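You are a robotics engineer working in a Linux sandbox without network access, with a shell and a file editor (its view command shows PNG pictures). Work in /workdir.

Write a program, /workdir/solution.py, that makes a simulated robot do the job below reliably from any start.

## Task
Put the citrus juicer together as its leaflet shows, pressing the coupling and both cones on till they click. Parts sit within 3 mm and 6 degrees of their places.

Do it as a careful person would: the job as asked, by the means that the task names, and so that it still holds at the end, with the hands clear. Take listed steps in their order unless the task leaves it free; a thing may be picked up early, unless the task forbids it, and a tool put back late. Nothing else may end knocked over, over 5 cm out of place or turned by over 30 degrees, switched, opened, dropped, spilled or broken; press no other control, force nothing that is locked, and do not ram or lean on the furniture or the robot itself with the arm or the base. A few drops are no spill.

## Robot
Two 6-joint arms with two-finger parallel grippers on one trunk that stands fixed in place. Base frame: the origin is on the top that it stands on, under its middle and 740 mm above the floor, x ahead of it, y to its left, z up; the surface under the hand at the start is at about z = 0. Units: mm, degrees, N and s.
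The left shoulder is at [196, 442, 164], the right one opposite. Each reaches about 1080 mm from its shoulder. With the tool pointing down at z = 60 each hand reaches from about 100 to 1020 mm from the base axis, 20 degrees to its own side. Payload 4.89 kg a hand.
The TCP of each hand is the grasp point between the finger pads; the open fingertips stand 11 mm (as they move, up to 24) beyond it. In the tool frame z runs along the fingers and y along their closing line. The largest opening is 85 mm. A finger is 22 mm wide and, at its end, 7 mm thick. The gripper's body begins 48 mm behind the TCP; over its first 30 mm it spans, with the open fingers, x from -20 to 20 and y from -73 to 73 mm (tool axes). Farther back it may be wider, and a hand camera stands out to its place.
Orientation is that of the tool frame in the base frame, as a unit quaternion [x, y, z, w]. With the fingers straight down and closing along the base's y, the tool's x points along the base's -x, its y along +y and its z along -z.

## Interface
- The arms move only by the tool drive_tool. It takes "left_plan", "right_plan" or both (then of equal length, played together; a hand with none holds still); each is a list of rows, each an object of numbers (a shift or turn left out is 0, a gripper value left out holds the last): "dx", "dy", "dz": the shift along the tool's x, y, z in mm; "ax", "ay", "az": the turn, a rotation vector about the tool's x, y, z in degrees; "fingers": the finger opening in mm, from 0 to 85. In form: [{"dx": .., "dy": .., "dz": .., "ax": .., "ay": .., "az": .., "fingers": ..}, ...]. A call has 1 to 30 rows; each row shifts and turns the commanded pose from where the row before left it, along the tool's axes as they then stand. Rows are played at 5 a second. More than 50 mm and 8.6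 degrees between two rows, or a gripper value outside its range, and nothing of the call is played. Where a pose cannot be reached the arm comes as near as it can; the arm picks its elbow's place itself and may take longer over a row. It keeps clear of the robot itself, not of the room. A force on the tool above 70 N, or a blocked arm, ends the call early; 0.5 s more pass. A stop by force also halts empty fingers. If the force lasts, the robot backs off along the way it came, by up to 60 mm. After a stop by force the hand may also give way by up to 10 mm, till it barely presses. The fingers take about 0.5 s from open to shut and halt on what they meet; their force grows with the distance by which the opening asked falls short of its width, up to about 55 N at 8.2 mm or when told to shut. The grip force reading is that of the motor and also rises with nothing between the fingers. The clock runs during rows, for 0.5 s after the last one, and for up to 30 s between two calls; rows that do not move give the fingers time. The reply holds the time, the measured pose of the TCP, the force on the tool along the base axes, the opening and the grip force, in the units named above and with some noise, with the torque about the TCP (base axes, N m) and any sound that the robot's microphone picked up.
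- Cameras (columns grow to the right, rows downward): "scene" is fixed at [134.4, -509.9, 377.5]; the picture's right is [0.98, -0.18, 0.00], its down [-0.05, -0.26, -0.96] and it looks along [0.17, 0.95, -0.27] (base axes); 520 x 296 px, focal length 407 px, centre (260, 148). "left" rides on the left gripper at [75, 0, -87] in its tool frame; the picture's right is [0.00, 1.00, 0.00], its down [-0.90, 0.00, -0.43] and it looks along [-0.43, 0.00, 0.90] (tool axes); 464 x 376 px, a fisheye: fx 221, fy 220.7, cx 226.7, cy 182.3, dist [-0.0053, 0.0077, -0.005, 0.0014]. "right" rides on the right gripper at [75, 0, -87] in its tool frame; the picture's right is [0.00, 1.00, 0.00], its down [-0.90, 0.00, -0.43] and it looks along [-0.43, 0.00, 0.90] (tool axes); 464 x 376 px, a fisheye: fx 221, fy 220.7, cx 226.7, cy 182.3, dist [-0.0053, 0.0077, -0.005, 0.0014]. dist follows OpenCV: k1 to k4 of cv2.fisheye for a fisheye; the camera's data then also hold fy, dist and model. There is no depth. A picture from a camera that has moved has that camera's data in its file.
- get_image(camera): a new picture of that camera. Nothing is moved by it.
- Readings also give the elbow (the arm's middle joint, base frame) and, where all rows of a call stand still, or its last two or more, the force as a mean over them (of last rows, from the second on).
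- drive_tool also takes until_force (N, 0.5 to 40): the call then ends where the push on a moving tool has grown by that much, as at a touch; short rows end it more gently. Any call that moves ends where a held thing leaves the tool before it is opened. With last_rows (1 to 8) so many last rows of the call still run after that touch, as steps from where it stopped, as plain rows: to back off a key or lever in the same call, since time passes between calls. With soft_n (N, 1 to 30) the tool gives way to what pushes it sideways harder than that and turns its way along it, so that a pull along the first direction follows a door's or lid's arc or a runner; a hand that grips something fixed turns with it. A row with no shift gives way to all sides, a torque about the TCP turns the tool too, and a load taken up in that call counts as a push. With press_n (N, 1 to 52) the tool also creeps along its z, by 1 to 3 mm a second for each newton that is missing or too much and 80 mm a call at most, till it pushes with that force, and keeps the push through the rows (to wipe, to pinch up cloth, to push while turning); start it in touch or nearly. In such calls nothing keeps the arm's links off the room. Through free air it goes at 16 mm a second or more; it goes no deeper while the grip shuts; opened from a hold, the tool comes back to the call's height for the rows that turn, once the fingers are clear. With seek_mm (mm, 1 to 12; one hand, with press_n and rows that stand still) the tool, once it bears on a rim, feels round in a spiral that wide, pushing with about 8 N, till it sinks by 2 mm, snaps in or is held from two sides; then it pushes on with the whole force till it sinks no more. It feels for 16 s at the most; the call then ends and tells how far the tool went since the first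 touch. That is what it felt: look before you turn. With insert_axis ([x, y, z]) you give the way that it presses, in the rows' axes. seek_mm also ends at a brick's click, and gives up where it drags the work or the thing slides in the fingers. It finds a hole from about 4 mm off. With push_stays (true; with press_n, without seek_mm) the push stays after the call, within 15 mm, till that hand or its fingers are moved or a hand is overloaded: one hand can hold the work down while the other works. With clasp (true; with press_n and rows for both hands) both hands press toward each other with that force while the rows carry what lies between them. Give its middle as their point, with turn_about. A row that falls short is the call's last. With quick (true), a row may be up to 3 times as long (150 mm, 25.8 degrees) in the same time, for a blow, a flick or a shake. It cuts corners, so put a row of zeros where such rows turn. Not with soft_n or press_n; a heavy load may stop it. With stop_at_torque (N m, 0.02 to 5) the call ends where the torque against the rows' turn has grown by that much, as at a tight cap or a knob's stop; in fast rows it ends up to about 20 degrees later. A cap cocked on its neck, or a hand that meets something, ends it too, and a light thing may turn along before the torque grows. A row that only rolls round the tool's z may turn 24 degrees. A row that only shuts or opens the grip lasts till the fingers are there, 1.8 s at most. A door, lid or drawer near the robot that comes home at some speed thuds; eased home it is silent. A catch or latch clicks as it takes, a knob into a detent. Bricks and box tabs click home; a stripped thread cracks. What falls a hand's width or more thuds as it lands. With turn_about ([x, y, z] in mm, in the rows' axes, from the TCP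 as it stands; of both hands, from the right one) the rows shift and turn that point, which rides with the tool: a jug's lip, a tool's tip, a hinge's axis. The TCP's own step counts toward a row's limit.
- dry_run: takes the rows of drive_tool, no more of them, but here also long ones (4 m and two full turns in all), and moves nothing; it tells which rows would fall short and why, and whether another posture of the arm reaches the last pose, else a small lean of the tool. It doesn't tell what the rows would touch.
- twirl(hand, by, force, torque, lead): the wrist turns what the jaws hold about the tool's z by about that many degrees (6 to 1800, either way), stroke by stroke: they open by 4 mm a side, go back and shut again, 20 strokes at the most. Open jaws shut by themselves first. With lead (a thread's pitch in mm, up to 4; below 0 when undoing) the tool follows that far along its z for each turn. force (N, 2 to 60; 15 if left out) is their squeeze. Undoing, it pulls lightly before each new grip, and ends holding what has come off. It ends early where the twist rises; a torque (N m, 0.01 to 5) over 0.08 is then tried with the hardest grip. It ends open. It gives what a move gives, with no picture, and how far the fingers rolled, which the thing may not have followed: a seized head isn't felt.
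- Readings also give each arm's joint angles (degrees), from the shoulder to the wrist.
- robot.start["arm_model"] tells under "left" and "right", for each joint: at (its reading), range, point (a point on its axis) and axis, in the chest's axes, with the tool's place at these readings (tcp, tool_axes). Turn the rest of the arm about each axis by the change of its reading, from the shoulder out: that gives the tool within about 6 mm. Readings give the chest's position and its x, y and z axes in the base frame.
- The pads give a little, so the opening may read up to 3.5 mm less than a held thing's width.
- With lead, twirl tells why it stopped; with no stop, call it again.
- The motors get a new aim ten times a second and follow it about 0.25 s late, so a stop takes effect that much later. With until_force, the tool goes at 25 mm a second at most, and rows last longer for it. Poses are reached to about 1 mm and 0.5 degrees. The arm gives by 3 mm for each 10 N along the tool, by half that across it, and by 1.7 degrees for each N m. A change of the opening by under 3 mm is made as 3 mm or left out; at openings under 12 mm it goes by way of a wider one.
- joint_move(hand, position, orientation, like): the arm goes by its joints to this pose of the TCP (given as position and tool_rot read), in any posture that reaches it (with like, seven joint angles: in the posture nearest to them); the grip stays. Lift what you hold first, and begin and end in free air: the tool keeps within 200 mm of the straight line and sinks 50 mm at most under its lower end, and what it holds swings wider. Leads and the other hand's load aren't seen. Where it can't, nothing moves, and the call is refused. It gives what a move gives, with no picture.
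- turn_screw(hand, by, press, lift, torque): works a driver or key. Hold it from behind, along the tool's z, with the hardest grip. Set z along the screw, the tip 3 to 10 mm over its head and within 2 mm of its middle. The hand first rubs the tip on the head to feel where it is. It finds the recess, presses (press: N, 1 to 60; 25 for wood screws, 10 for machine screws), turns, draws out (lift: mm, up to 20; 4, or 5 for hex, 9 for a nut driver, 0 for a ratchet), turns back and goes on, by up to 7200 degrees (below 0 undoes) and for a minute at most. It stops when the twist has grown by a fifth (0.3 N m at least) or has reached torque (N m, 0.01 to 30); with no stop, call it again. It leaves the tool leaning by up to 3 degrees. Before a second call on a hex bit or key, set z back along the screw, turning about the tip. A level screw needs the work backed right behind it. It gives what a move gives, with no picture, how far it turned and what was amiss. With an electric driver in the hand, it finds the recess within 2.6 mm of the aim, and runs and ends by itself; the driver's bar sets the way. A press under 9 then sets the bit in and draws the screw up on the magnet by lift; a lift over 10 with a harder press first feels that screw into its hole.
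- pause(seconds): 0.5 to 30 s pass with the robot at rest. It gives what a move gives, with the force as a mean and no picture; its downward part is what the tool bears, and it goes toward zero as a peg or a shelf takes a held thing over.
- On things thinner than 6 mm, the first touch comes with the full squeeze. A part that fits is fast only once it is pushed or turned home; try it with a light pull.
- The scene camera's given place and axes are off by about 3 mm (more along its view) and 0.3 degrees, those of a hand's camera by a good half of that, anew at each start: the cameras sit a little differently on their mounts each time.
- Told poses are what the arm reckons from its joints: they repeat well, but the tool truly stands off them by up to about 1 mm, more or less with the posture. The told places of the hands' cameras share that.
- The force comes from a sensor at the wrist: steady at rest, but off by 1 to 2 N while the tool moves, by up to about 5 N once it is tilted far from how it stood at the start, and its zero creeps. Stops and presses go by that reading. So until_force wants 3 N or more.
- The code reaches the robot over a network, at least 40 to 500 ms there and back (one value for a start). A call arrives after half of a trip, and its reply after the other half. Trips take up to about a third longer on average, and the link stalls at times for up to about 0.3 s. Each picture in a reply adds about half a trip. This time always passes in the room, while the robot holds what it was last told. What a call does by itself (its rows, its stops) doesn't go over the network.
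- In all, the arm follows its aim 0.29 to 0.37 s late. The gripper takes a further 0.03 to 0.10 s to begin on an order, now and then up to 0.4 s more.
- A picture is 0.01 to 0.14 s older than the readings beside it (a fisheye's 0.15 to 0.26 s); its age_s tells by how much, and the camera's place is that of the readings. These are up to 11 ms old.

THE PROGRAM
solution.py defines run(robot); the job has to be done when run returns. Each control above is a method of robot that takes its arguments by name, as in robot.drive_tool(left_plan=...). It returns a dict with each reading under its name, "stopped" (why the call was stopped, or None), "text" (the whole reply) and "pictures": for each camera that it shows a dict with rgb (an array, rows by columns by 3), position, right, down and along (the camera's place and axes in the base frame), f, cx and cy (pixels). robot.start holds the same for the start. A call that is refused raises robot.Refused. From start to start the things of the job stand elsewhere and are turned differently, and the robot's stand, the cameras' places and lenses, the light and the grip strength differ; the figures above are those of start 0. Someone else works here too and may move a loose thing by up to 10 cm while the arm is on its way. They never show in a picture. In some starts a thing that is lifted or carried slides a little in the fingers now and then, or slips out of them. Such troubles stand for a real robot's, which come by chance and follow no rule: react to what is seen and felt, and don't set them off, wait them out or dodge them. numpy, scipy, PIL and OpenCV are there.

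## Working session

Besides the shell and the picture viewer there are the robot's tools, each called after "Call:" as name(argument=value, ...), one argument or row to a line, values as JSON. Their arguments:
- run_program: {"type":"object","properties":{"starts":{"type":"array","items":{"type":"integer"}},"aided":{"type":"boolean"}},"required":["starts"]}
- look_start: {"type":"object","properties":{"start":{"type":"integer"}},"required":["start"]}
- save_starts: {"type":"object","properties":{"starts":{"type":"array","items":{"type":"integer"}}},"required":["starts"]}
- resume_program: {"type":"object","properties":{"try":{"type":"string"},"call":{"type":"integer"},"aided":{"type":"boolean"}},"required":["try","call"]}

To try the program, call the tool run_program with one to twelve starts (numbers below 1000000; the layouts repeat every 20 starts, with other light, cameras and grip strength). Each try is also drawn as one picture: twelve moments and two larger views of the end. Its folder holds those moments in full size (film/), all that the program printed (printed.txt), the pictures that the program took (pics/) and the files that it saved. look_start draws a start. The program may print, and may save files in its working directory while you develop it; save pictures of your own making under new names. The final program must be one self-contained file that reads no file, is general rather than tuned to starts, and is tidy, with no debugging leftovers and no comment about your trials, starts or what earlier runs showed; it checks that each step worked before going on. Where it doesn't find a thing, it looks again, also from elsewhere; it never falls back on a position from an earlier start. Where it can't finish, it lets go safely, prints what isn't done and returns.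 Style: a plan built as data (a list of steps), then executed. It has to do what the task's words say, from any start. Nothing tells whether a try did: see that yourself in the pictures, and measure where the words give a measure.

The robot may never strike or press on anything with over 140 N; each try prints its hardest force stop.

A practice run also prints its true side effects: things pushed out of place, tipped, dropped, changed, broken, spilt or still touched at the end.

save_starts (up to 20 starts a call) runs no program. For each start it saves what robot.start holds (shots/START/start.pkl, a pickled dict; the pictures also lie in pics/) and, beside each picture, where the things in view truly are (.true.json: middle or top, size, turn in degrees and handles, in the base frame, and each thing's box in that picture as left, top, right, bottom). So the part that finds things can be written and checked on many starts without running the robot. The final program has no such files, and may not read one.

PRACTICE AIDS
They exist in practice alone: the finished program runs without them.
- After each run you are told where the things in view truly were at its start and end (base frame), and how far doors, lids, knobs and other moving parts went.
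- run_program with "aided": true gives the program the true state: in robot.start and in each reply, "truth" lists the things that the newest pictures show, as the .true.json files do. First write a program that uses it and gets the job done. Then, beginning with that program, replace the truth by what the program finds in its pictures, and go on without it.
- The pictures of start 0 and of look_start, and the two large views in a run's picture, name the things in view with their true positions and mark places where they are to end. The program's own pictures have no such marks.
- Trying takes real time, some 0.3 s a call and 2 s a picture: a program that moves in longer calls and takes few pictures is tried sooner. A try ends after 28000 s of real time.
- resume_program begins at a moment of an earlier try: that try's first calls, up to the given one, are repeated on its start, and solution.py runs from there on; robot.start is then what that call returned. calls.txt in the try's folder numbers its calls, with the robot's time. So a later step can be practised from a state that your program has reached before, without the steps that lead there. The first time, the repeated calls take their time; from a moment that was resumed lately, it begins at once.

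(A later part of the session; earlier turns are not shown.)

```bash
cd /workdir && cat dev/motion.py
```

```text
class Trouble(Exception):
    pass


MAST = np.vstack([np.linspace([12, 0, 110, 22], [-160, 0, 780, 22], 24),
                  [[-145, 0, 900, 85], [0, 0, 40, 45], [50, 0, 100, 32], [-40, 0, 100, 32]]])
HEADROOM = 100.0


def from_corner(side, top):
    return np.where((side > 0) & (top > 0), np.hypot(side, top), np.maximum(side, top))


class Room:
    def __init__(self):
        self.posts = {}
        self.wall = 560.0
        self.leaflet = None
        self.right_end = None

    def from_fixtures(self, points, radii):
        x, y, z = np.moveaxis(points, -1, 0)
        gaps = [self.wall - 10 - y]
        if self.leaflet is None:
            gaps.append(np.maximum(450 - x, z - 280))
        else:
            front, middle = self.leaflet
            slope = (front - x) * 0.885 + z * 0.466
            gaps.append(np.maximum.reduce([slope, z - 268, np.abs(y - middle) - 213]) - 12)
            gaps.append(np.maximum.reduce([slope, z - 268, y - self.right_end + 40]) - 12)
            gaps.append(np.maximum(z - 25, y - self.right_end))
            gaps.append(np.maximum(z - 115, y - self.right_end + 60))
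            gaps.append(front + 190 - x)
        return (np.minimum.reduce(gaps) - radii).min(axis=1)

    def things_at(self, point):
        return [thing for thing, posts in self.posts.items() if any(math.dist(post[:2], point[:2]) < post[2] + 4 for post in posts)]

    def from_things(self, points, radii, skip=()):
        x, y, z = np.moveaxis(points, -1, 0)
        gaps = np.full(x.shape, np.inf)
        for px, py, radius, height in [post for thing, posts in self.posts.items() if thing not in skip for post in posts]:
            gaps = np.minimum(gaps, from_corner(np.hypot(x - px, y - py) - radius, z - height) - 4)
        return (gaps - radii).min(axis=1)


def rows_through(poses):
    rows = []
    for (p, axes), (q, next_axes) in zip(poses, poses[1:]):
        values = [*(axes.T @ (q - p)), *turn_of(axes.T @ next_axes)]
        rows.append(dict(zip(("dx", "dy", "dz", "ax", "ay", "az"), map(float, values))))
    return rows


def blend(start, end, share):
    return start[0] + share * (end[0] - start[0]), turn(share * turn_of(end[1] @ start[1].T)) @ start[1]


def apart(first, second):
    return np.linalg.norm(first[0] - second[0]), np.linalg.norm(turn_of(first[1] @ second[1].T))


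def straight(start, end, step):
    distance, angle = apart(start, end)
    count = max(1, math.ceil(distance / step), math.ceil(angle / 7.8))
    return [blend(start, end, (i + 1) / count) for i in range(count)]


class Body:
    def __init__(self, robot):
        self.robot = robot
        self.state = robot.start
        self.arms = {hand: Arm(hand, robot.start) for hand in HANDS}
        self.room = Room()
        self.loads = {hand: () for hand in HANDS}
        self.aims = {hand: self.pose(hand) for hand in HANDS}
        self.cutoffs = {hand: -np.inf for hand in HANDS}
        self.dead_ends = {hand: [] for hand in HANDS}
        self.clicks = 0
        self.random = np.random.default_rng(0)

    def other(self, hand):
        return HANDS[1 - HANDS.index(hand)]

    def pose(self, hand):
        return np.array(self.state[hand + "_position"]), Rotation.from_quat(self.state[hand + "_tool_rot"]).as_matrix()

    def joints(self, hand):
        return np.delete(self.state[hand + "_joint angles"], 2)

    def gap(self, hand):
        return self.state[hand + "_finger_gap"]

    def shape(self, hand):
        return self.arms[hand].balls(self.joints(hand), self.gap(hand), self.loads[hand])

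    def margins(self, hand, joints, gap, load=(), skip=(), partner=True):
        """For each posture, its least clearance from things and from the robot itself, and its height over the bench."""
        arm = self.arms[hand]
        joints = np.atleast_2d(joints)
        result = np.full((2, len(joints)), -999.0)
        valid = ((joints >= np.minimum(arm.low, self.joints(hand))) & (joints <= np.maximum(arm.high, self.joints(hand)))).all(axis=1)
        if not valid.any():
            return result
        groups = arm.balls(joints[valid], gap, load)
        moving, wrist, tool = joined(groups[1:]), joined(groups[5:]), joined(groups[8:])
        beside = self.shape(self.other(hand))
        result[0, valid] = np.minimum.reduce([
            between(joined(groups[:3]), joined(slimmed(groups[5:]))) - 34,
            between(joined(groups[4:6]), (tool[0][:, 2:], tool[1][2:])) - 25,
            between(moving, (MAST[None, :, :3], MAST[:, 3])) - 12,
            between(joined(slimmed(groups[1:])), joined(beside if partner else beside[:1])) - 40,
            self.room.from_fixtures(*joined(groups[2:])),
            self.room.from_things(*moving, skip)])
        result[1, valid] = (wrist[0][..., 2] - wrist[1])[:, wrist[1] > 8].min(axis=1)
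        return result

    def slack(self, *posture, **options):
        return self.margins(*posture, **options).min(axis=0)

    def force(self, hand):
        return np.array(self.state[hand + "_force"])

    def listen(self, reply):
        self.clicks += any(word in str(reply.get("heard", "")) for word in ("snap", "click"))
        return reply

    def drive(self, hand, rows, **options):
        for first in range(0, len(rows), 30):
            self.state = self.listen(self.robot.drive_tool(**{hand + "_plan": rows[first:first + 30]}, **options))
            if self.state["stopped"]:
                self.aims[hand] = self.pose(hand)
                break
        return self.state["stopped"]

    def follow(self, hand, poses, fingers=None, **options):
        """Drives through the poses. Rows count from the commanded pose, which is kept track of here."""
        rows = rows_through([self.aims[hand], *poses])
        if fingers is not None:
            rows[0]["fingers"] = float(fingers)
        self.aims[hand] = poses[-1]
        return self.drive(hand, rows, **options)

    def line(self, hand, pose, step=40.0, fingers=None):
        """Moves straight to the pose; on the way down, slowly and ready to stop at a touch."""
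        guard = {"until_force": 12} if pose[0][2] < self.aims[hand][0][2] - 5 else {}
        if self.follow(hand, straight(self.aims[hand], pose, step), fingers, **guard):
            self.give_up(hand, pose)

    def give_up(self, hand, pose):
        if "left the tool" not in str(self.state["stopped"]):
            self.dead_ends[hand].append(self.arms[hand].joints(*pose))
        raise Trouble(f"the {hand} arm didn't get through")

    def shift(self, hand, height, step=40.0):
        self.line(hand, raised(self.aims[hand], height), step)

    def feel(self, hand, pose, step):
        """Moves toward the pose until something is touched; tells whether it was."""
        return bool(self.follow(hand, straight(self.aims[hand], pose, step), until_force=3.5))

    def settle(self, hand):
        """Lets a free hand come to rest, so that further moves count from where it truly is."""
        self.state = self.listen(self.robot.pause(seconds=0.5))
        self.aims[hand] = self.pose(hand)

    def grip(self, hand, gap):
        self.drive(hand, [{"fingers": float(gap)}, {}, {}])

    def spread(self, hand, gap):
        """Sets the opening of empty fingers, from higher up where they would brush against something."""
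        for _ in range(3):
            shapes = [self.arms[hand].balls(self.joints(hand), opening)[-2] for opening in np.linspace(self.gap(hand), gap, 5)]
            if self.room.from_things(*joined(shapes))[0] > 2:
                break
            self.shift(hand, 25)
        if abs(self.gap(hand) - gap) > 1:
            self.grip(hand, gap)

    def route(self, hand, start, goal):
        arm = self.arms[hand]

        def margins(joints):
            return self.margins(hand, joints, self.gap(hand), self.loads[hand]) - [[0], [HEADROOM]]

        def free(a, b):
            along = np.linspace(0, 1, int(np.abs(b - a).max() / 2.5) + 3)
            least = np.minimum(ends[:, :1] * (a is start) * (1 - along), ends[:, 1:] * (b is goal) * along) - 1
            return (margins(a + along[:, None] * (b - a)) >= least).all()

        ends = np.minimum(margins([start, goal]), 0)
        if free(start, goal):
            return [start, goal]
        nodes = [start, goal]
        for spread in (8, 18, 35):
            share = self.random.uniform(0, 1, (60, 1)).round(1).clip(0, 1)
            share[:15], share[15:30] = 0, 1
            position, axes = arm.pose(start + share * (goal - start))
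            position = position + self.random.normal(0, 3 * spread, (60, 3)) + UP * self.random.uniform(20, 220, (60, 1))
            vias = arm.joints(position, axes)
            vias[:, 5] = (start + share * (goal - start))[:, 5] + self.random.normal(0, spread, 60)
            nodes += list(vias[margins(vias).min(axis=0) > 5][:30])
            table = np.array(nodes)
            cost = np.linalg.norm((table[:, None] - table) * [1, 1, 1, 0.6, 0.6, 0.3], axis=-1) + 10
            known = set()
            for _ in range(150):
                before = shortest_path(cost, indices=0, return_predecessors=True)[1]
                if before[1] < 0:
                    break
                chain = [1]
                while chain[0] != 0:
                    chain.insert(0, before[chain[0]])
                for i, j in zip(chain, chain[1:]):
                    if (i, j) not in known and not free(nodes[i], nodes[j]):
                        cost[i, j] = cost[j, i] = np.inf
                        break
                    known.add((i, j))
                else:
                    return [nodes[i] for i in chain]
        return None

    def sweep(self, hand, route, step=44.0, angle=7.5, sinking=12.0):
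        fine = np.vstack([np.linspace(a, b, int(np.abs(b - a).max() / 0.3) + 2) for a, b in zip(route, route[1:])])
        position, axes = self.arms[hand].pose(fine)
        swing = np.degrees(Rotation.from_matrix(axes[1:] @ axes[:-1].transpose(0, 2, 1)).magnitude())
        drop = -np.diff(position[:, 2]) * (position[1:, 2] < 230)
        effort = np.maximum.reduce([np.linalg.norm(np.diff(position, axis=0), axis=1) / step, swing / angle, drop / sinking])
        effort = np.concatenate([[0], np.cumsum(effort)])
        picks = np.searchsorted(effort, np.linspace(0, effort[-1], math.ceil(effort[-1] * 1.08) + 2)).clip(0, len(fine) - 1)
        return list(zip(position[picks], axes[picks]))

    def in_reach(self, hand, poses):
        if len(poses) > 31:
            poses = [poses[i] for i in np.linspace(0, len(poses) - 1, 31).round().astype(int)]
        rows = rows_through([self.pose(hand)] + poses[1:])
        return "fall short" not in self.listen(self.robot.dry_run(**{hand + "_plan": rows}))["text"]

    def travel_to(self, hand, goal):
        for _ in range(3):
            route = self.route(hand, self.joints(hand), goal)
            if route is None:
                break
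            poses = self.sweep(hand, route)
            if not self.in_reach(hand, poses):
                continue
            if self.follow(hand, straight(self.aims[hand], poses[1], 46) + poses[2:]):
                self.give_up(hand, poses[-1])
            if apart(self.pose(hand), poses[-1])[0] > 4:
                self.settle(hand)
            if apart(self.pose(hand), poses[-1])[0] > 15:
                self.give_up(hand, poses[-1])
            return True
        return False

    def make_room(self, hand, joints):
        idle = self.other(hand)
        worker = joined(slimmed(self.arms[hand].balls(joints, self.gap(hand), self.loads[hand])[1:]))
        rests = np.array([[heading, lift, 55 - lift, 55, 90, 0] for heading in range(-60, 91, 15) for lift in (-12, 0)], float)
        rests = rests[(self.slack(idle, rests, 85) > 5) & (rests[:, 0] > self.cutoffs[idle])]
        shapes = joined(self.arms[idle].balls(rests, 85))
        room = np.array([between(worker, (points[None], shapes[1])).min() for points in shapes[0]])
        wanted = np.clip(room.max(initial=0) - 15, 42, 110)
        present = between(worker, joined(self.shape(idle))).min()
        if present > wanted and self.joints(idle)[0] > self.cutoffs[idle]:
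            return True
        order = np.argsort(-np.minimum(room, 200) + 0.1 * np.abs(rests[:, 0]))
        return any(self.travel_to(idle, rests[i]) for i in order[:4] if room[i] > 40) or present > 42

    def travel(self, hand, pose, then=()):
        """Takes the hand to the pose, with the other arm out of the way of that one and of those that follow."""
        joints = self.arms[hand].joints(*stacked([pose, *then]))
        if self.make_room(hand, joints) and self.travel_to(hand, joints[0]):
            return True
        way = np.vstack([np.linspace(self.joints(hand), joints[0], 8)[1:], joints])
        return self.make_room(hand, way) and self.travel_to(hand, joints[0])

    def reach(self, hand, pose, then=()):
        if not self.travel(hand, pose, then):
            self.give_up(hand, pose)
```

```bash
cd /workdir && cat dev/eyes.py
```

```text
STATIONS = (("right", -280), ("right", -100), *(("left", y) for y in (80, 250, 420, 590, 760, 880)))


def body_of(part, pose):
    return placed(pose, np.vstack([body for body, _ in LOOKS[part].outlines]))


def refine(part, views, pose, shift, swing):
    """The part's pose on its level that fits the views best, and its match."""
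    spans = np.column_stack([shift * pose[1][:2], np.zeros((2, 3))])
    if part is HOLDER or is_lying(pose):
        spans = np.vstack([spans, [0, 0, 0, *(swing * pose[1][2])]])
    return fit(views, LOOKS[part].outlines, pose, spans, part.height / 2 * UP)


def refine_freely(part, views, pose, random):
    """The same at any height and slant, found in ever smaller random steps and at first on blurred views."""
    swing = 57 / max(part.radius, part.height / 2)
    for size in np.geomspace(10, 0.4, 14):
        steps = random.normal(0, size, (500, 6)) * [1, 1, 1, swing, swing, 0]
        steps[0] = 0
        shown = [view.blurred if size > 2.5 else view for view in views]
        pose, score = best_step(shown, LOOKS[part].outlines, pose, steps, LOOKS[part].spot[2] * UP)
    axis = pose[1][:, 2]
    return (pose[0], rz(heading_of(axis)) @ ry(math.degrees(math.acos(np.clip(axis[2], -1, 1)))) @ rz(180)), score


def guesses(part, x, y, level, may_lie):
    upright = {HOLDER: (0, 60, 120), SPINDLE: ()}.get(part, (0,))
    fallen = range(0, 180 if part is COUPLING else 360, 60) if may_lie and not level else ()
    return [*(standing(x, y, yaw, level) for yaw in upright), *(lying(part, x, y, yaw) for yaw in fallen)]


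class Eyes(Planner):
    def __init__(self, robot):
        super().__init__(robot)
        self.held = None
        self.latest, self.mounts = {}, {}
        self.clues, self.ruled_out = {}, {}
        self.oriented = set()
        self.may_lie = {COUPLING, SPINDLE}

    def calibrate(self, hand, picture, tool):
        """Finds where the camera truly sits on the gripper from how the open fingers show in its picture."""
        told = (picture["position"] - tool[0]) @ tool[1]
        pads, score = fit([View(picture, tool, told)], PADS, tool, np.eye(3, 6) * 7)
        self.mounts[hand] = told - (score > 0.45) * (pads[0] - tool[0]) @ tool[1]

    def viewfinder(self, hand):
        """The hand's latest view, less what its fingers and its load hide."""
        view = View(*self.latest[hand], self.mounts[hand])
        for body in finger_bodies(self.gap(hand)):
            view.hide(placed(view.tool, body))
        if self.held and self.held.hand == hand and self.held.part is not PITCHER:
            pose = compose(view.tool, inverse(self.held.grasp.tools))
            view.hide(1.06 * (body_of(self.held.part, pose) - pose[0]) + pose[0])
        return view

    def look(self, hand):
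        self.settle(hand)
        self.latest[hand] = self.listen(self.robot.get_image(camera=hand))["pictures"][hand], self.pose(hand)
        if hand not in self.mounts:
            self.calibrate(hand, *self.latest[hand])
        view = self.viewfinder(hand)
        centres, radii = joined([*self.shape(hand)[:5], *self.shape(self.other(hand)), (MAST[None, :, :3], MAST[:, 3])])
        view.hide_balls(centres[0], radii)
        return view

    def vantages(self, hand, points, toward, distances, axes, count=3000):
        """Tool poses from which the hand's camera sees the points from about that side, each with a price."""
        middle, ways = points.mean(axis=0), unit(toward + self.random.normal(0, 0.3, (count, 3)))
        distance = self.random.uniform(*distances, count)
        if axes is None:
            spin, lean = self.random.uniform((0, -45), (360, 45), (count, 2)).T
            axes = turn(spin[:, None] * UP) @ turn(lean[:, None] * [0, 1, 0]) @ DOWN
        axes = np.broadcast_to(axes, (count, 3, 3))
        tools = middle + distance[:, None] * ways - axes @ self.mounts[hand], axes
        view = self.viewfinder(hand)
        in_view = placed(view.tool, (points[::len(points) // 24 + 1] - tools[0][:, None]) @ axes)
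        aside = np.linalg.norm(view.project(in_view.mean(axis=1)) - view.centre, axis=-1)
        shown = view.sees(in_view).mean(axis=-1)
        joints = self.arms[hand].joints(*tools)
        prices = (30 * (1 - shown) + aside / 60 + distance / 25 + np.degrees(np.arccos(np.minimum(ways @ toward, 1))) / 4
                  + np.abs(joints - self.joints(hand)) @ [1, 1, 1, 0.5, 0.5, 0.3] / 50)
        fair = np.flatnonzero((shown > 0.6) & np.isfinite(prices) & self.open_to(hand, joints))
        sightlines = middle + np.linspace(25, 150, 12)[:, None] * ways[fair, None]
        clear, height = self.margins(hand, joints[fair], self.gap(hand), self.loads[hand], partner=False)
        open_view = self.room.from_things(sightlines, 0, self.room.things_at(middle)) > 0
        fair = fair[(clear > 8) & (height > HEADROOM - 20) & open_view]
        return [(prices[i], hand, pick_out(tools, i)) for i in fair]

    def inspect(self, points, toward, distances, hands=HANDS, axes=None):
        """A view of the points from about that side, or None where no hand gets there."""
        options = [option for hand in hands if hand in self.mounts for option in self.vantages(hand, points, unit(toward), distances, axes)]
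        for _, hand, tool in sorted(options, key=lambda option: option[0])[:4]:
            if self.travel(hand, tool):
                return self.look(hand)
        return None

    def survey(self):
        """Looks along the bench for the wall, the leaflet and the parts."""
        for hand in HANDS:
            self.line(hand, (np.maximum(self.pose(hand)[0], [-np.inf, -np.inf, 340]), DOWN), fingers=85)
        self.room.wall = max(self.room.wall, self.pose("left")[0][1] + 130)
        views = []
        for hand, y in STATIONS:
            station = np.array([370.0, y, 330]), ry(12) @ DOWN
            if self.slack(hand, self.arms[hand].joints(*station), 85, partner=False)[0] >= 0 and self.travel(hand, station):
                views.append(self.look(hand))
                edge, score = bench_edge(views)
                self.room.wall = edge + 10 if score > 0.3 else max(self.room.wall, y + 330)
        front, middle, score = leaflet_place(views, self.room.wall - 10)
        if score < 0.5:
            raise Trouble("the leaflet isn't to be seen")
        self.room.leaflet, self.room.right_end = (front, middle), self.room.wall - 960
        for part in [part for part in LOOKS if part is not SPINDLE and not self.find(part, views)]:
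            self.search(part, np.array([350, middle, 0]))

    def take_note(self, part, pose):
        """Notes a measured pose; what stands in or on the part goes with it."""
        if part in self.fitted and part in self.where and np.linalg.norm(pose[0] - self.where[part][0]) > 6:
            for other in self.fitted:
                if other is not part:
                    self.note(other, (np.append(pose[0][:2], other.seat), self.where[other][1]))
                self.forget_turn(other)
        self.note(part, pose)
        if part is HOLDER:
            self.note(SPINDLE, raised(pose, HOLDER_FLOOR))

    def forget_turn(self, part):
        self.oriented.discard(part)
        self.clues.pop(part, None)
        self.ruled_out.pop(part, None)

    def track(self, part, view):
        """Measures the part near its noted place; tells whether it is there."""
        shown = self.stand_in(part)
        pose, score = refine(shown, [view], self.where[shown], 8, 12)
        if score > LOOKS[shown].enough:
            if unit(view.camera[0] - raised(pose, shown.height)[0])[2] > 0.6:
                self.take_note(shown, pose)
            if shown is not part:
                view.hide(body_of(shown, pose))
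            self.weigh(part, [view], np.append(pose[0][:2], self.where[part][0][2]))
        return score > LOOKS[shown].enough

    def witnesses(self, part, place, views):
        """The nearest views that would show the part at the place, if it could be there at all."""
        others = self.fitted if part in self.fitted else (part, SPINDLE)
        margin, steep = (6, 0.7) if part is SPINDLE else (-4, 0)

        def shows(view):
            sightline = np.vstack([place, np.linspace(place + LOOKS[part].spot[2] * UP, view.camera[0], 40)])[None]
            return (view.sees(place[None])[0] and unit(view.camera[0] - place)[2] > steep
                    and min(self.room.from_things(sightline, margin, others), self.room.from_fixtures(sightline, margin)) > 0)

        if any(math.dist(foot[:2], place[:2]) < 110 for foot in (UP, *(arm.root for arm in self.arms.values()))):
            return []
        return sorted(filter(shows, views), key=lambda view: math.dist(view.camera[0], place))[:3]

    def find(self, part, views):
        """Seeks the part all over the views; tells whether it was found."""
        level = part.seat if part in self.fitted else 0.0
        xs, ys = np.arange(40, 625, CELL), np.arange(self.room.wall - 945, self.room.wall - 20, CELL)
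        leads = [(strength, place, near) for strength, place in sightings(views, LOOKS[part].spot, xs, ys, level)
                 if (near := self.witnesses(part, place, views))]
        found = []
        for strength, place, near in leads[:5]:
            fits = [refine(part, near, guess, 8, 35) for guess in guesses(part, *place[:2], level, part in self.may_lie)]
            found += [(score + 0.2 * strength, pose, near) for pose, score in fits if score > LOOKS[part].enough]
        if found:
            _, pose, near = max(found, key=lambda entry: entry[0])
            self.forget_turn(part)
            self.take_note(part, pose)
            self.weigh(part, near, pose[0])
        return bool(found)

    def search(self, part, near):
        """Looks for a part that has gone astray, from near where it was lost outward."""
        places = box((230, 430), np.arange(self.room.wall - 150, self.room.right_end + 50, -170), [0])
        may_perch = near[2] > 50 and part not in (*self.fitted, SPINDLE) and math.dist(near[:2], self.where[BASE][0][:2]) < 130
        if may_perch and self.find_perched(part):
            return
        for place in [near * [1, 1, 0], *sorted(places, key=lambda place: np.linalg.norm(place - near))]:
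            view = self.inspect(place + circle(80, 0), UP, (250, 340))
            if view and self.find(part, [view]) and (not self.needs_examining(part) or self.examine(part)):
                return
        raise Trouble(f"the {part.name} isn't to be seen")

    def look_round(self, points, distances):
        return [view for side in (0, 120, 240) if (view := self.inspect(points, UP + 0.45 * rz(side)[:, 0], distances))]

    def find_perched(self, part):
        """Seeks the part in and on the juicer; tells whether it was found."""
        x, y, _ = self.where[BASE][0]
        seat, span = standing(x, y, 0, part.seat), np.arange(-120, 120, CELL)
        self.room.posts[part] = [(x, y, BASE.radius + part.radius, part.entry + part.height + 25)]
        views = self.look_round(seat[0] + circle(65, 15), (170, 240))
        if len(views) < 2:
            return False
        leads = [lead for rise in (0, 15, 30) for lead in sightings(views, LOOKS[part].spot, x + span, y + span, part.seat + rise)]
        poses = [standing(*place[:2], 0, place[2]) for place in seat[0] + circle(22, 20, 8)]
        for _, place in sorted(leads, key=lambda lead: -lead[0])[:2]:
            poses += [raised(guess, place[2]) for guess in guesses(part, *place[:2], 0, part in (COUPLING, LIME, LEMON))]
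        fits = [refine_freely(part, views, pose, self.random) for pose in poses]
        fits = [(pose, score - 0.1) for pose, score in fits if is_perched(part, pose)]
        pose, score = max([refine(part, views, seat, 3, 0), *fits], key=lambda entry: entry[1])
        if score > LOOKS[part].enough:
            self.forget_turn(part)
            self.note(part, pose)
            self.weigh(part, views, pose[0])
        return score > LOOKS[part].enough

    def needs_examining(self, part):
        return part in self.may_lie - {COUPLING} and self.stand_in(part) is part and self.where[part][0][2] < 50

    def examine(self, part):
        """Looks at a fallen part from three sides to see how it has come to rest; tells whether it is there."""
        views = self.look_round(middle_of(part, self.where[part]) + circle(30, 0), (140, 200))
        found = len(views) > 1 and self.find(part, views)
        if found and (is_lying(self.where[part]) or not LOOKS[part].marks):
            self.oriented.add(part)
        return found

    def stand_in(self, part):
        """What the part is measured by: the bright spindle hardly shows when it stands, and the basket hides what is below."""
        if part is SPINDLE and not is_lying(self.where[part]):
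            return HOLDER if self.where[part][0][2] < HOLDER.height else BASE
        return BASKET if part in (BASE, PITCHER) and BASKET in self.fitted else part

    def sight(self, part, hands=HANDS, axes=None):
        """Measures the part from above its noted place; returns the view that showed it."""
        part = self.stand_in(part)
        for _ in range(3):
            view = self.inspect(body_of(part, self.where[part]), UP, (170, 290), hands, axes)
            if view and (self.track(part, view) or self.find(part, [view])):
                return view
        return None

    def locate(self, hand, part):
        """Measures the part from where the hand stands; where it isn't to be seen, it is sought."""
        part = self.stand_in(part)
        view = self.look(hand)
        if not self.track(part, view) and not self.find(part, [view]):
            self.search(part, self.where[part][0])

    def weigh(self, part, views, position):
        """Adds what the views show of the part's turn to the earlier clues."""
        if not LOOKS[part].marks or is_lying(self.where[part]) or part is BASE and part in self.oriented:
            return
        slant = self.where[part][1] @ rz(-yaw_of(self.where[part]))
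        news = sum(lettering(view, position) if part is BASE else bearings(view, LOOKS[part].marks, position, slant) for view in views)
        total, count = self.clues[part] = news + 0.7 * self.clues.get(part, 0)
        score = total / (count + 20) - self.ruled_out.get(part, 0)
        best = score.argmax()
        rivals = score[np.abs(wrap(YAWS - YAWS[best])) > (70 if part is BASE else 14)]
        sure = score[best] - rivals.max(initial=0) > 0.08 and count[best] > 30
        if sure or part not in self.oriented:
            before, at, after = score[[best - 1, best, (best + 1) % len(YAWS)]]
            self.note(part, (self.where[part][0], slant @ rz(YAWS[best] + (after - before) / (2 * at - before - after + 1e-6))))
        if sure:
            self.oriented.add(part)

    def orient(self, part):
        """Looks at the part from more sides to see how it is turned."""
        if part not in self.oriented and self.needs_examining(part) and not self.examine(part):
            self.search(part, self.where[part][0])
        doubt = -0.02 * np.cos(np.radians(YAWS - yaw_of(self.where[part])))
        for attempt in range(7):
            if part in self.oriented:
                break
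            if part is COUPLING:
                self.read_coupling(attempt)
            elif LOOKS[part].marks:
                total, count = self.clues.get(part, np.zeros((2, len(YAWS))))
                hope = (total - 0.15 * count) / (count + 20) - doubt
                yaw = YAWS[(hope + ndimage.uniform_filter1d(hope, 45, mode="wrap") / 10).argmax()]
                doubt += 0.1 * (np.abs(wrap(YAWS - yaw)) < 30)
                self.read_marks(part, yaw, 0)
        self.oriented.add(part)

    def read_marks(self, part, yaw, aside):
        """Looks at where the part's marks are if it is turned by yaw."""
        pose = self.where[part][0], rz(yaw)
        view = self.inspect(placed(pose, LOOKS[part].marks[0][0]), rz(yaw + aside) @ LOOKS[part].facing, (170, 280))
        if view and not self.track(part, view) and not self.sight(part):
            self.search(self.stand_in(part), pose[0])

    def orient_anew(self, part):
        """Measures again how a seated part is turned, knowing that it can't have turned far."""
        self.orient(part)
        known = self.where[part]
        self.forget_turn(part)
        self.ruled_out[part] = np.abs(wrap(YAWS - yaw_of(known))) > 45
        for aside in (0, 45, -80, 20, -110):
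            self.read_marks(part, yaw_of(known), aside)
            if part in self.oriented or part not in self.ruled_out:
                return self.orient(part)
        self.note(part, (self.where[part][0], known[1]))
        self.oriented.add(part)

    def read_coupling(self, attempt):
        """Looks into an end of the coupling to tell the hexagon socket from the round bore."""
        pose = self.where[COUPLING]
        if pose[1][2, 2] < -0.5 or is_lying(pose) and attempt % 2:
            pose = compose(pose, end_for_end(COUPLING))
        view = self.inspect(placed(pose, circle(12, 30)), pose[1][:, 2] + 0.6 * UP, (135, 210))
        if view is None:
            return
        seen, score = fit([view], LOOKS[COUPLING].outlines, pose, np.eye(2, 6) * 5)
        (socket, wide), (_, narrow) = (fit([view], hole, seen, np.eye(2, 6) * 1.5) for hole in (SOCKET, BORE))
        if score < 0.4:
            if not self.sight(COUPLING):
                self.search(COUPLING, pose[0])
        elif abs(wide - narrow) > 0.08:
            pose = pose if is_lying(pose) else (pose[0], pose[1] @ rz(socket_turn(view, socket)))
            self.note(COUPLING, pose if wide > narrow or COUPLING in self.fitted else compose(pose, end_for_end(COUPLING)))
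            self.oriented.add(COUPLING)
```

```bash
cd /workdir && cat dev/exp_ring.py dev/aid.py dev/truth.py dev/exp.py; cat dev/lg.py dev/pz.sh dev/ends.py
```

```text
def topple(job,part,tilt):
    job.orient(part); pose=job.where[part]; G=grasps_of(part,pose)[0]
    body=np.vstack([body_of(part,standing(0,0)),circle(6.5,20)])
    lean=np.degrees(np.arccos(np.minimum(1,-G.tools[1][:,2,2])))
    for hand in HANDS[::1 if pose[0][1]>100 else -1]:
        w=job.worth(hand,part,pose,G)
        for i in [i for i in np.argsort(-w) if w[i]>-np.inf and lean[i]>lean.max()-1][:6]:
            g=G.only(i); y=g.tools[1][:,1]
            for spot in job.spots(part,np.array([job.random.uniform(200,480),job.room.wall-job.random.uniform(150,800),0]))[:24:3]:
                for yaw in job.random.permutation(12)*30:
                    for sign in (1,-1):
                        R=rz(yaw)@turn(sign*tilt*y); m=R@(part.height/2*UP)
                        rest=(np.array([spot[0]-m[0],spot[1]-m[1],-(body@R.T)[:,2].min()]),R)
                        if job.worth(hand,part,rest,g.only(None))[0]>-np.inf:
                            job.choose=lambda p:Carry(hand,g,rest,False)
                            try: job.pick(part)
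                            finally: del job.choose
                            tool=compose(rest,g.tools); job.reach(hand,raised(tool,110),[tool]); job.line(hand,raised(tool,25),25); job.feel(hand,raised(tool,-4),2)
                            job.grip(hand,g.width+14); job.loads[hand],job.held=(),None
                            job.line(hand,raised(job.aims[hand],25,60),12); job.shift(hand,60,25)
                            job.note(part,standing(*spot)); job.say('TOPPLED',part.name,spot,'top toward %.0f'%heading_of(R[:,2])); return spot
    job.say('CANNOT TOPPLE',part.name)

def body(job):
    job.survey(); job.orient(BASE)
    def right(part):
        job.orient(part)
        if not is_toppled(part,job.where[part]): return True
        job.make_way(part); job.say('RIGHTING'); job.try_to_move(part); return False
    for k in range(4):
        try: spot=topple(job,RING,100)
        except Trouble as e:
            job.say('Trying (topple)',e); job.persist(lambda p:True,RING); continue
        if spot is None: continue
        job.room.posts.pop(RING); job.where[RING]=standing(spot[0]+15,spot[1]-10,0,20); job.lost.add(RING)
        job.persist(right,RING); job.say('RIGHTED',job.T[TN[RING]]['tilt'])
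def run(robot): devrun(robot,body)


# ---------------- development logging (not part of the final program)
import pickle,sys,traceback,time as _time
class Dev(Job):
    def __init__(s,robot):
        super().__init__(robot); s.T={}; s.shots=[]; s.seen=set(); s.truth(robot.start); s.depth=0; s.stack=[]
    def say(s,*a): print('%4.0f'%s.state['time_s'],' '*s.depth,*a)
    def truth(s,r):
        s.seen={t['name'] for t in r.get('truth') or []}
        for t in r.get('truth') or []: s.T[t['name']]=t
    def listen(s,r):
        if r.get('heard'): s.say('heard',r['heard'])
        if r.get('stopped') and 'as much as was asked' not in r['stopped']: s.say('STOPPED',r['stopped'][:170])
        if r.get('pictures'): s.truth(r)
        return super().listen(r)
    def look(s,h):
        v=super().look(h)
        s.shots.append(dict(tag=' '.join(s.stack),hand=h,pic=s.latest[h][0],mount=s.mounts[h],shown=np.packbits(v.shown),truth=dict(s.T),seen=s.seen,fitted=[p.name for p in s.fitted],
            where={p.name:q for p,q in s.where.items()},held=s.held and (s.held[1].name,s.held[2].tools),state={k:v for k,v in s.state.items() if k not in('pictures','truth','text')}))
        s.say('look',len(s.shots)-1,h[0],v.camera[0].round())
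        return v
    def err(s,part):
        q=s.where.get(part)
        if q is None: return ''
        m=middle_of(part,q); out='at %s yaw %.0f%s'%(m.round(1),yaw_of(q),' lying' if is_lying(q) else '')
        if TN[part] in s.seen:
            t=truepose(s.T,part); d=m-middle_of(part,t); a=wrap(yaw_of(q)-yaw_of(t))
            out+=' ERR %s yaw %.0f tilt %s'%(d.round(1),a,s.T[TN[part]]['tilt'])
        return out
    def follow(s,h,poses,fingers=None,**o):
        r=super().follow(h,poses,fingers,**o)
        if s.stack and s.stack[-1].split(':')[0] in('push','tap_about','wiggle','sink'): s.say('.',s.pose(h)[0].round(1),s.force(h),s.gap(h))
        return r
    def grip(s,h,g):
        super().grip(h,g); s.say('grip',h[0],g,'->',s.gap(h),s.pose(h)[0].round(1),s.force(h))
    def route(s,h,*a):
        r=super().route(h,*a)
        if r is None: s.say('NOROUTE',h,np.round(a[0]),np.round(a[1]),s.margins(h,[a[0],a[1]],s.gap(h),s.loads[h]).round().tolist(),'other',s.joints(s.other(h)))
        return r
    def in_reach(s,*a):
        r=super().in_reach(*a)
        if not r: s.say('OUT OF REACH')
        return r
    def choose(s,part):
        c=super().choose(part); t=compose(s.where[part],c.grasp.tools)
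        s.say('choose',c.hand,'seat' if c.to_seat else 'stage %s'%c.goal[0].round(),'lean %.0f'%math.degrees(math.acos(min(1,-t[1][2,2]))),'w',c.grasp.width); return c
def _wrap(name,after=None):
    f=getattr(Job,name)
    def g(s,*a,**k):
        part=next((x for x in a if isinstance(x,Part)),None) or (s.held and name in('insert','put_back','set_down') and s.held.part) or None
        if not after: s.say(name,part.name if part else '')
        s.stack.append(name+(':'+part.name.split()[-2 if part in (LIME,LEMON) else -1] if part else '')); s.depth+=1
        try: r=f(s,*a,**k)
        finally: s.stack.pop(); s.depth-=1
        if after: s.say(name,part.name if part else '',after(s,part,r,a))
        return r
    setattr(Dev,name,g)
for n in 'fit gather pick insert press_home put_back set_down retrieve search check_seat push wiggle tap_about examine align straighten'.split(): _wrap(n)
_scores=[]
_fit=fit
def fit(*a,**k):
    r=_fit(*a,**k); _scores.append(round(float(r[1]),2)); return r
_rf=refine_freely
Dev.free=0
def refine_freely(*a):
    r=_rf(*a); Dev.free=round(max(Dev.free,float(r[1])),2); return r
_fp=Job.find_perched
def _fp2(s,part): Dev.free=0; return _fp(s,part)
Job.find_perched=_fp2
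_wrap('track',lambda s,p,r,a:f'{r} {_scores[-1]} '+s.err(p))
_wrap('find',lambda s,p,r,a:f'{r} '+s.err(p))
_wrap('find_perched',lambda s,p,r,a:f'{r} {_scores[-1:]} {s.free} '+s.err(p)+' z-axis %s'%s.where[p][1][:,2].round(2)+' TRUE %s %s'%(s.T[TN[p]]['centre'],s.T[TN[p]]['tilt']))
_wrap('orient_anew',lambda s,p,r,a:s.err(p))
_wrap('orient',lambda s,p,r,a:f'{r} '+s.err(p))
_wrap('read_coupling',lambda s,p,r,a:f'{_scores[-3:]} {COUPLING in s.oriented} '+s.err(COUPLING))
_wrap('calibrate',lambda s,p,r,a:f'{_scores[-1]} {s.mounts[a[0]].round(1)}')
_wrap('slide',lambda s,p,r,a:'%.1f'%r)
_wrap('sink',lambda s,p,r,a:'short %.1f'%r)
_wrap('inspect',lambda s,p,r,a:'' if r else 'NO VANTAGE')
_wrap('survey',lambda s,p,r,a:f'wall {s.room.wall} leaflet {s.room.leaflet}')
_wrap('make_room',lambda s,p,r,a:'' if r else 'NO ROOM')
_say=Dev.say
Dev.say=lambda s,*a:None if a[0] in('make_room','inspect') and not a[-1] else _say(s,*a)
def devrun(robot,body):
    out=sys.stdout; sys.stdout=open('log.txt','w',buffering=1); np.set_printoptions(suppress=True,linewidth=200)
    job=Dev(robot); t0=_time.process_time()
    try: body(job); print('DONE')
    except Trouble as e: print('TROUBLE',e)
    except Exception: print(traceback.format_exc())
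    finally:
        print('cpu %.0f'%(_time.process_time()-t0)); pickle.dump(job.shots,open('shots.pkl','wb')); sys.stdout=out
def whole(job):
    try:
        for _,step,*a in PLAN: getattr(job,step.__name__)(*a)
    finally: job.stand_clear()

TN={BASE:'juicer motor base',HOLDER:'spindle holder',**{p:p.name for p in (COUPLING,SPINDLE,PITCHER,BASKET,RING,LIME,LEMON,COVER)}}
LOOSE=(COUPLING,SPINDLE,PITCHER,BASKET,RING,LIME,LEMON,COVER)
def truepose(T,part):
    t=T[TN[part]]; c=np.array(t['centre'],float)
    if part.lies and abs(t['tilt']-part.lies[0])<(45 if part.lies[0]==90 else 10): return lying(part,c[0],c[1],t['yaw'])
    if part is PITCHER: c-=9.4*rz(t['yaw'])[:,0]
    z=c[2]-part.height/2
    if abs(z)<1.1: z=0
    return standing(c[0],c[1],t['yaw'],z)
def run(robot): devrun(robot,whole)
import sys,re,glob
run=int(sys.argv[1]); t0=float(sys.argv[3]) if len(sys.argv)>3 else 0; t1=float(sys.argv[4]) if len(sys.argv)>4 else 1e9
opts=sys.argv[5:]; dots='.' in opts; full=dots or 'f' in opts
for s in sys.argv[2].split(','):
    print('=====',s); last=None; t=0; out=[]
    for l in open(glob.glob(f'/workdir/runs/{run:03d}_start{s}/log.txt')[0]):
        l=l.rstrip(); m=re.match(r' *(\d+) +(.*)',l); body=m.group(2) if m else l
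        if m: t=int(m.group(1))
        if not t0<=t<=t1: continue
        if body.startswith(('look ','orient ','calibrate')) or (body.startswith('. [') and not dots): continue
        if body.startswith('find') and t<45 and 'True' in body: continue
        if body==last: continue
        last=body
        for a,b in (('drive ',''),('juice ',''),('pulp control ',''),('pulp ',''),('motor ',''),('spindle holder','holder'),('dust ',''),(' cone',''),('np.float64',''),(' tilt 0',''),('True','T'),('False','F'),('; the commanded pose is now the measured one','')): body=body.replace(a,b)
        body=re.sub(r'\[ ','[',re.sub(r' +',' ',body)).strip()
        if full: print(t,body[:170]); continue
        w=body.split()
        if w[0] in('pick','insert','push','check_seat','survey','grip','make_room'): continue
        if w[0]=='track' and ' T ' in body:
            e=re.search(r'ERR \[(.*?)\]',body); sc=float(re.search(r' T (\S+)',body).group(1))
            if not e or np_ok(e) if False else (not e or max(abs(float(x)) for x in e.group(1).split())<2.2): continue
        if w[0]=='read_coupling' and ' T ' in body: continue
        if w[0]=='choose':
            body=' '.join([w[1][0]]+w[2:-2]).replace('seat lean ','L').replace('lean ','L')
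            if out and out[-1]==body: continue
        if w[0]=='NOROUTE': 
            if out and out[-1]=='NOROUTE': continue
            body='NOROUTE'
        if w[0]=='sink': body='s'+w[2]
        if w[0]=='fit': body='\n%d %s:'%(t,w[1].upper())
        if w[0] in('Trying','STOPPED','TROUBLE'): body='\n   %d %s'%(t,body)
        out.append(body[:150])
    if not full: print(' | '.join(out))
#!/bin/bash
for d in /workdir/runs/$1_start*; do echo "=== ${d##*start}"; grep -E "DROP|find_perched|Trying|TROUBLE|Error|DONE|STOPPED|File|heard.*thud" $d/log.txt | grep -v "again: dropped" | sed -E 's/ +/ /g; s/ERR.*z-axis/z/; s/find_perched/FP/; s/Trying again: /! /; s/pulp (control )?|drive |juice |dust | cone//g' | cut -c1-150 | uniq | awk -v n=${2:-14} 'NR<=n || /TROUBLE|DONE|Error/'; done
exec(open('/workdir/dev/env.py').read())
for run in map(int,sys.argv[1:]):
  for s,S in allshots(run):
    L=open(f'/workdir/runs/{run:03d}_start{s}/log.txt').read()
    if 'DONE' not in L: continue
    T=S[-1]['truth']; P={p:truepose(T,p) for p in ORDER}; b=P[BASE]
    d=lambda p,q:math.dist(P[p][0][:2],P[q][0][:2])
    print(run,'%4d'%s,'to base:',*['%s %.1f'%(p.name.split()[-2 if p in(LIME,LEMON) else -1][:4],d(p,BASE)) for p in (PITCHER,BASKET,RING,LEMON,COVER)],'| parent: b %.1f r %.1f c %.1f'%(d(BASKET,PITCHER),d(RING,BASKET),d(COVER,BASKET)),
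      '| yaw p-b %d r-p %d r-b %d'%(wrap(yaw_of(P[PITCHER])-yaw_of(b)),wrap(yaw_of(P[RING])-yaw_of(P[PITCHER])),wrap(yaw_of(P[RING])-yaw_of(b))),'tilts',[T[TN[p]]['tilt'] for p in ORDER[1:]])
```

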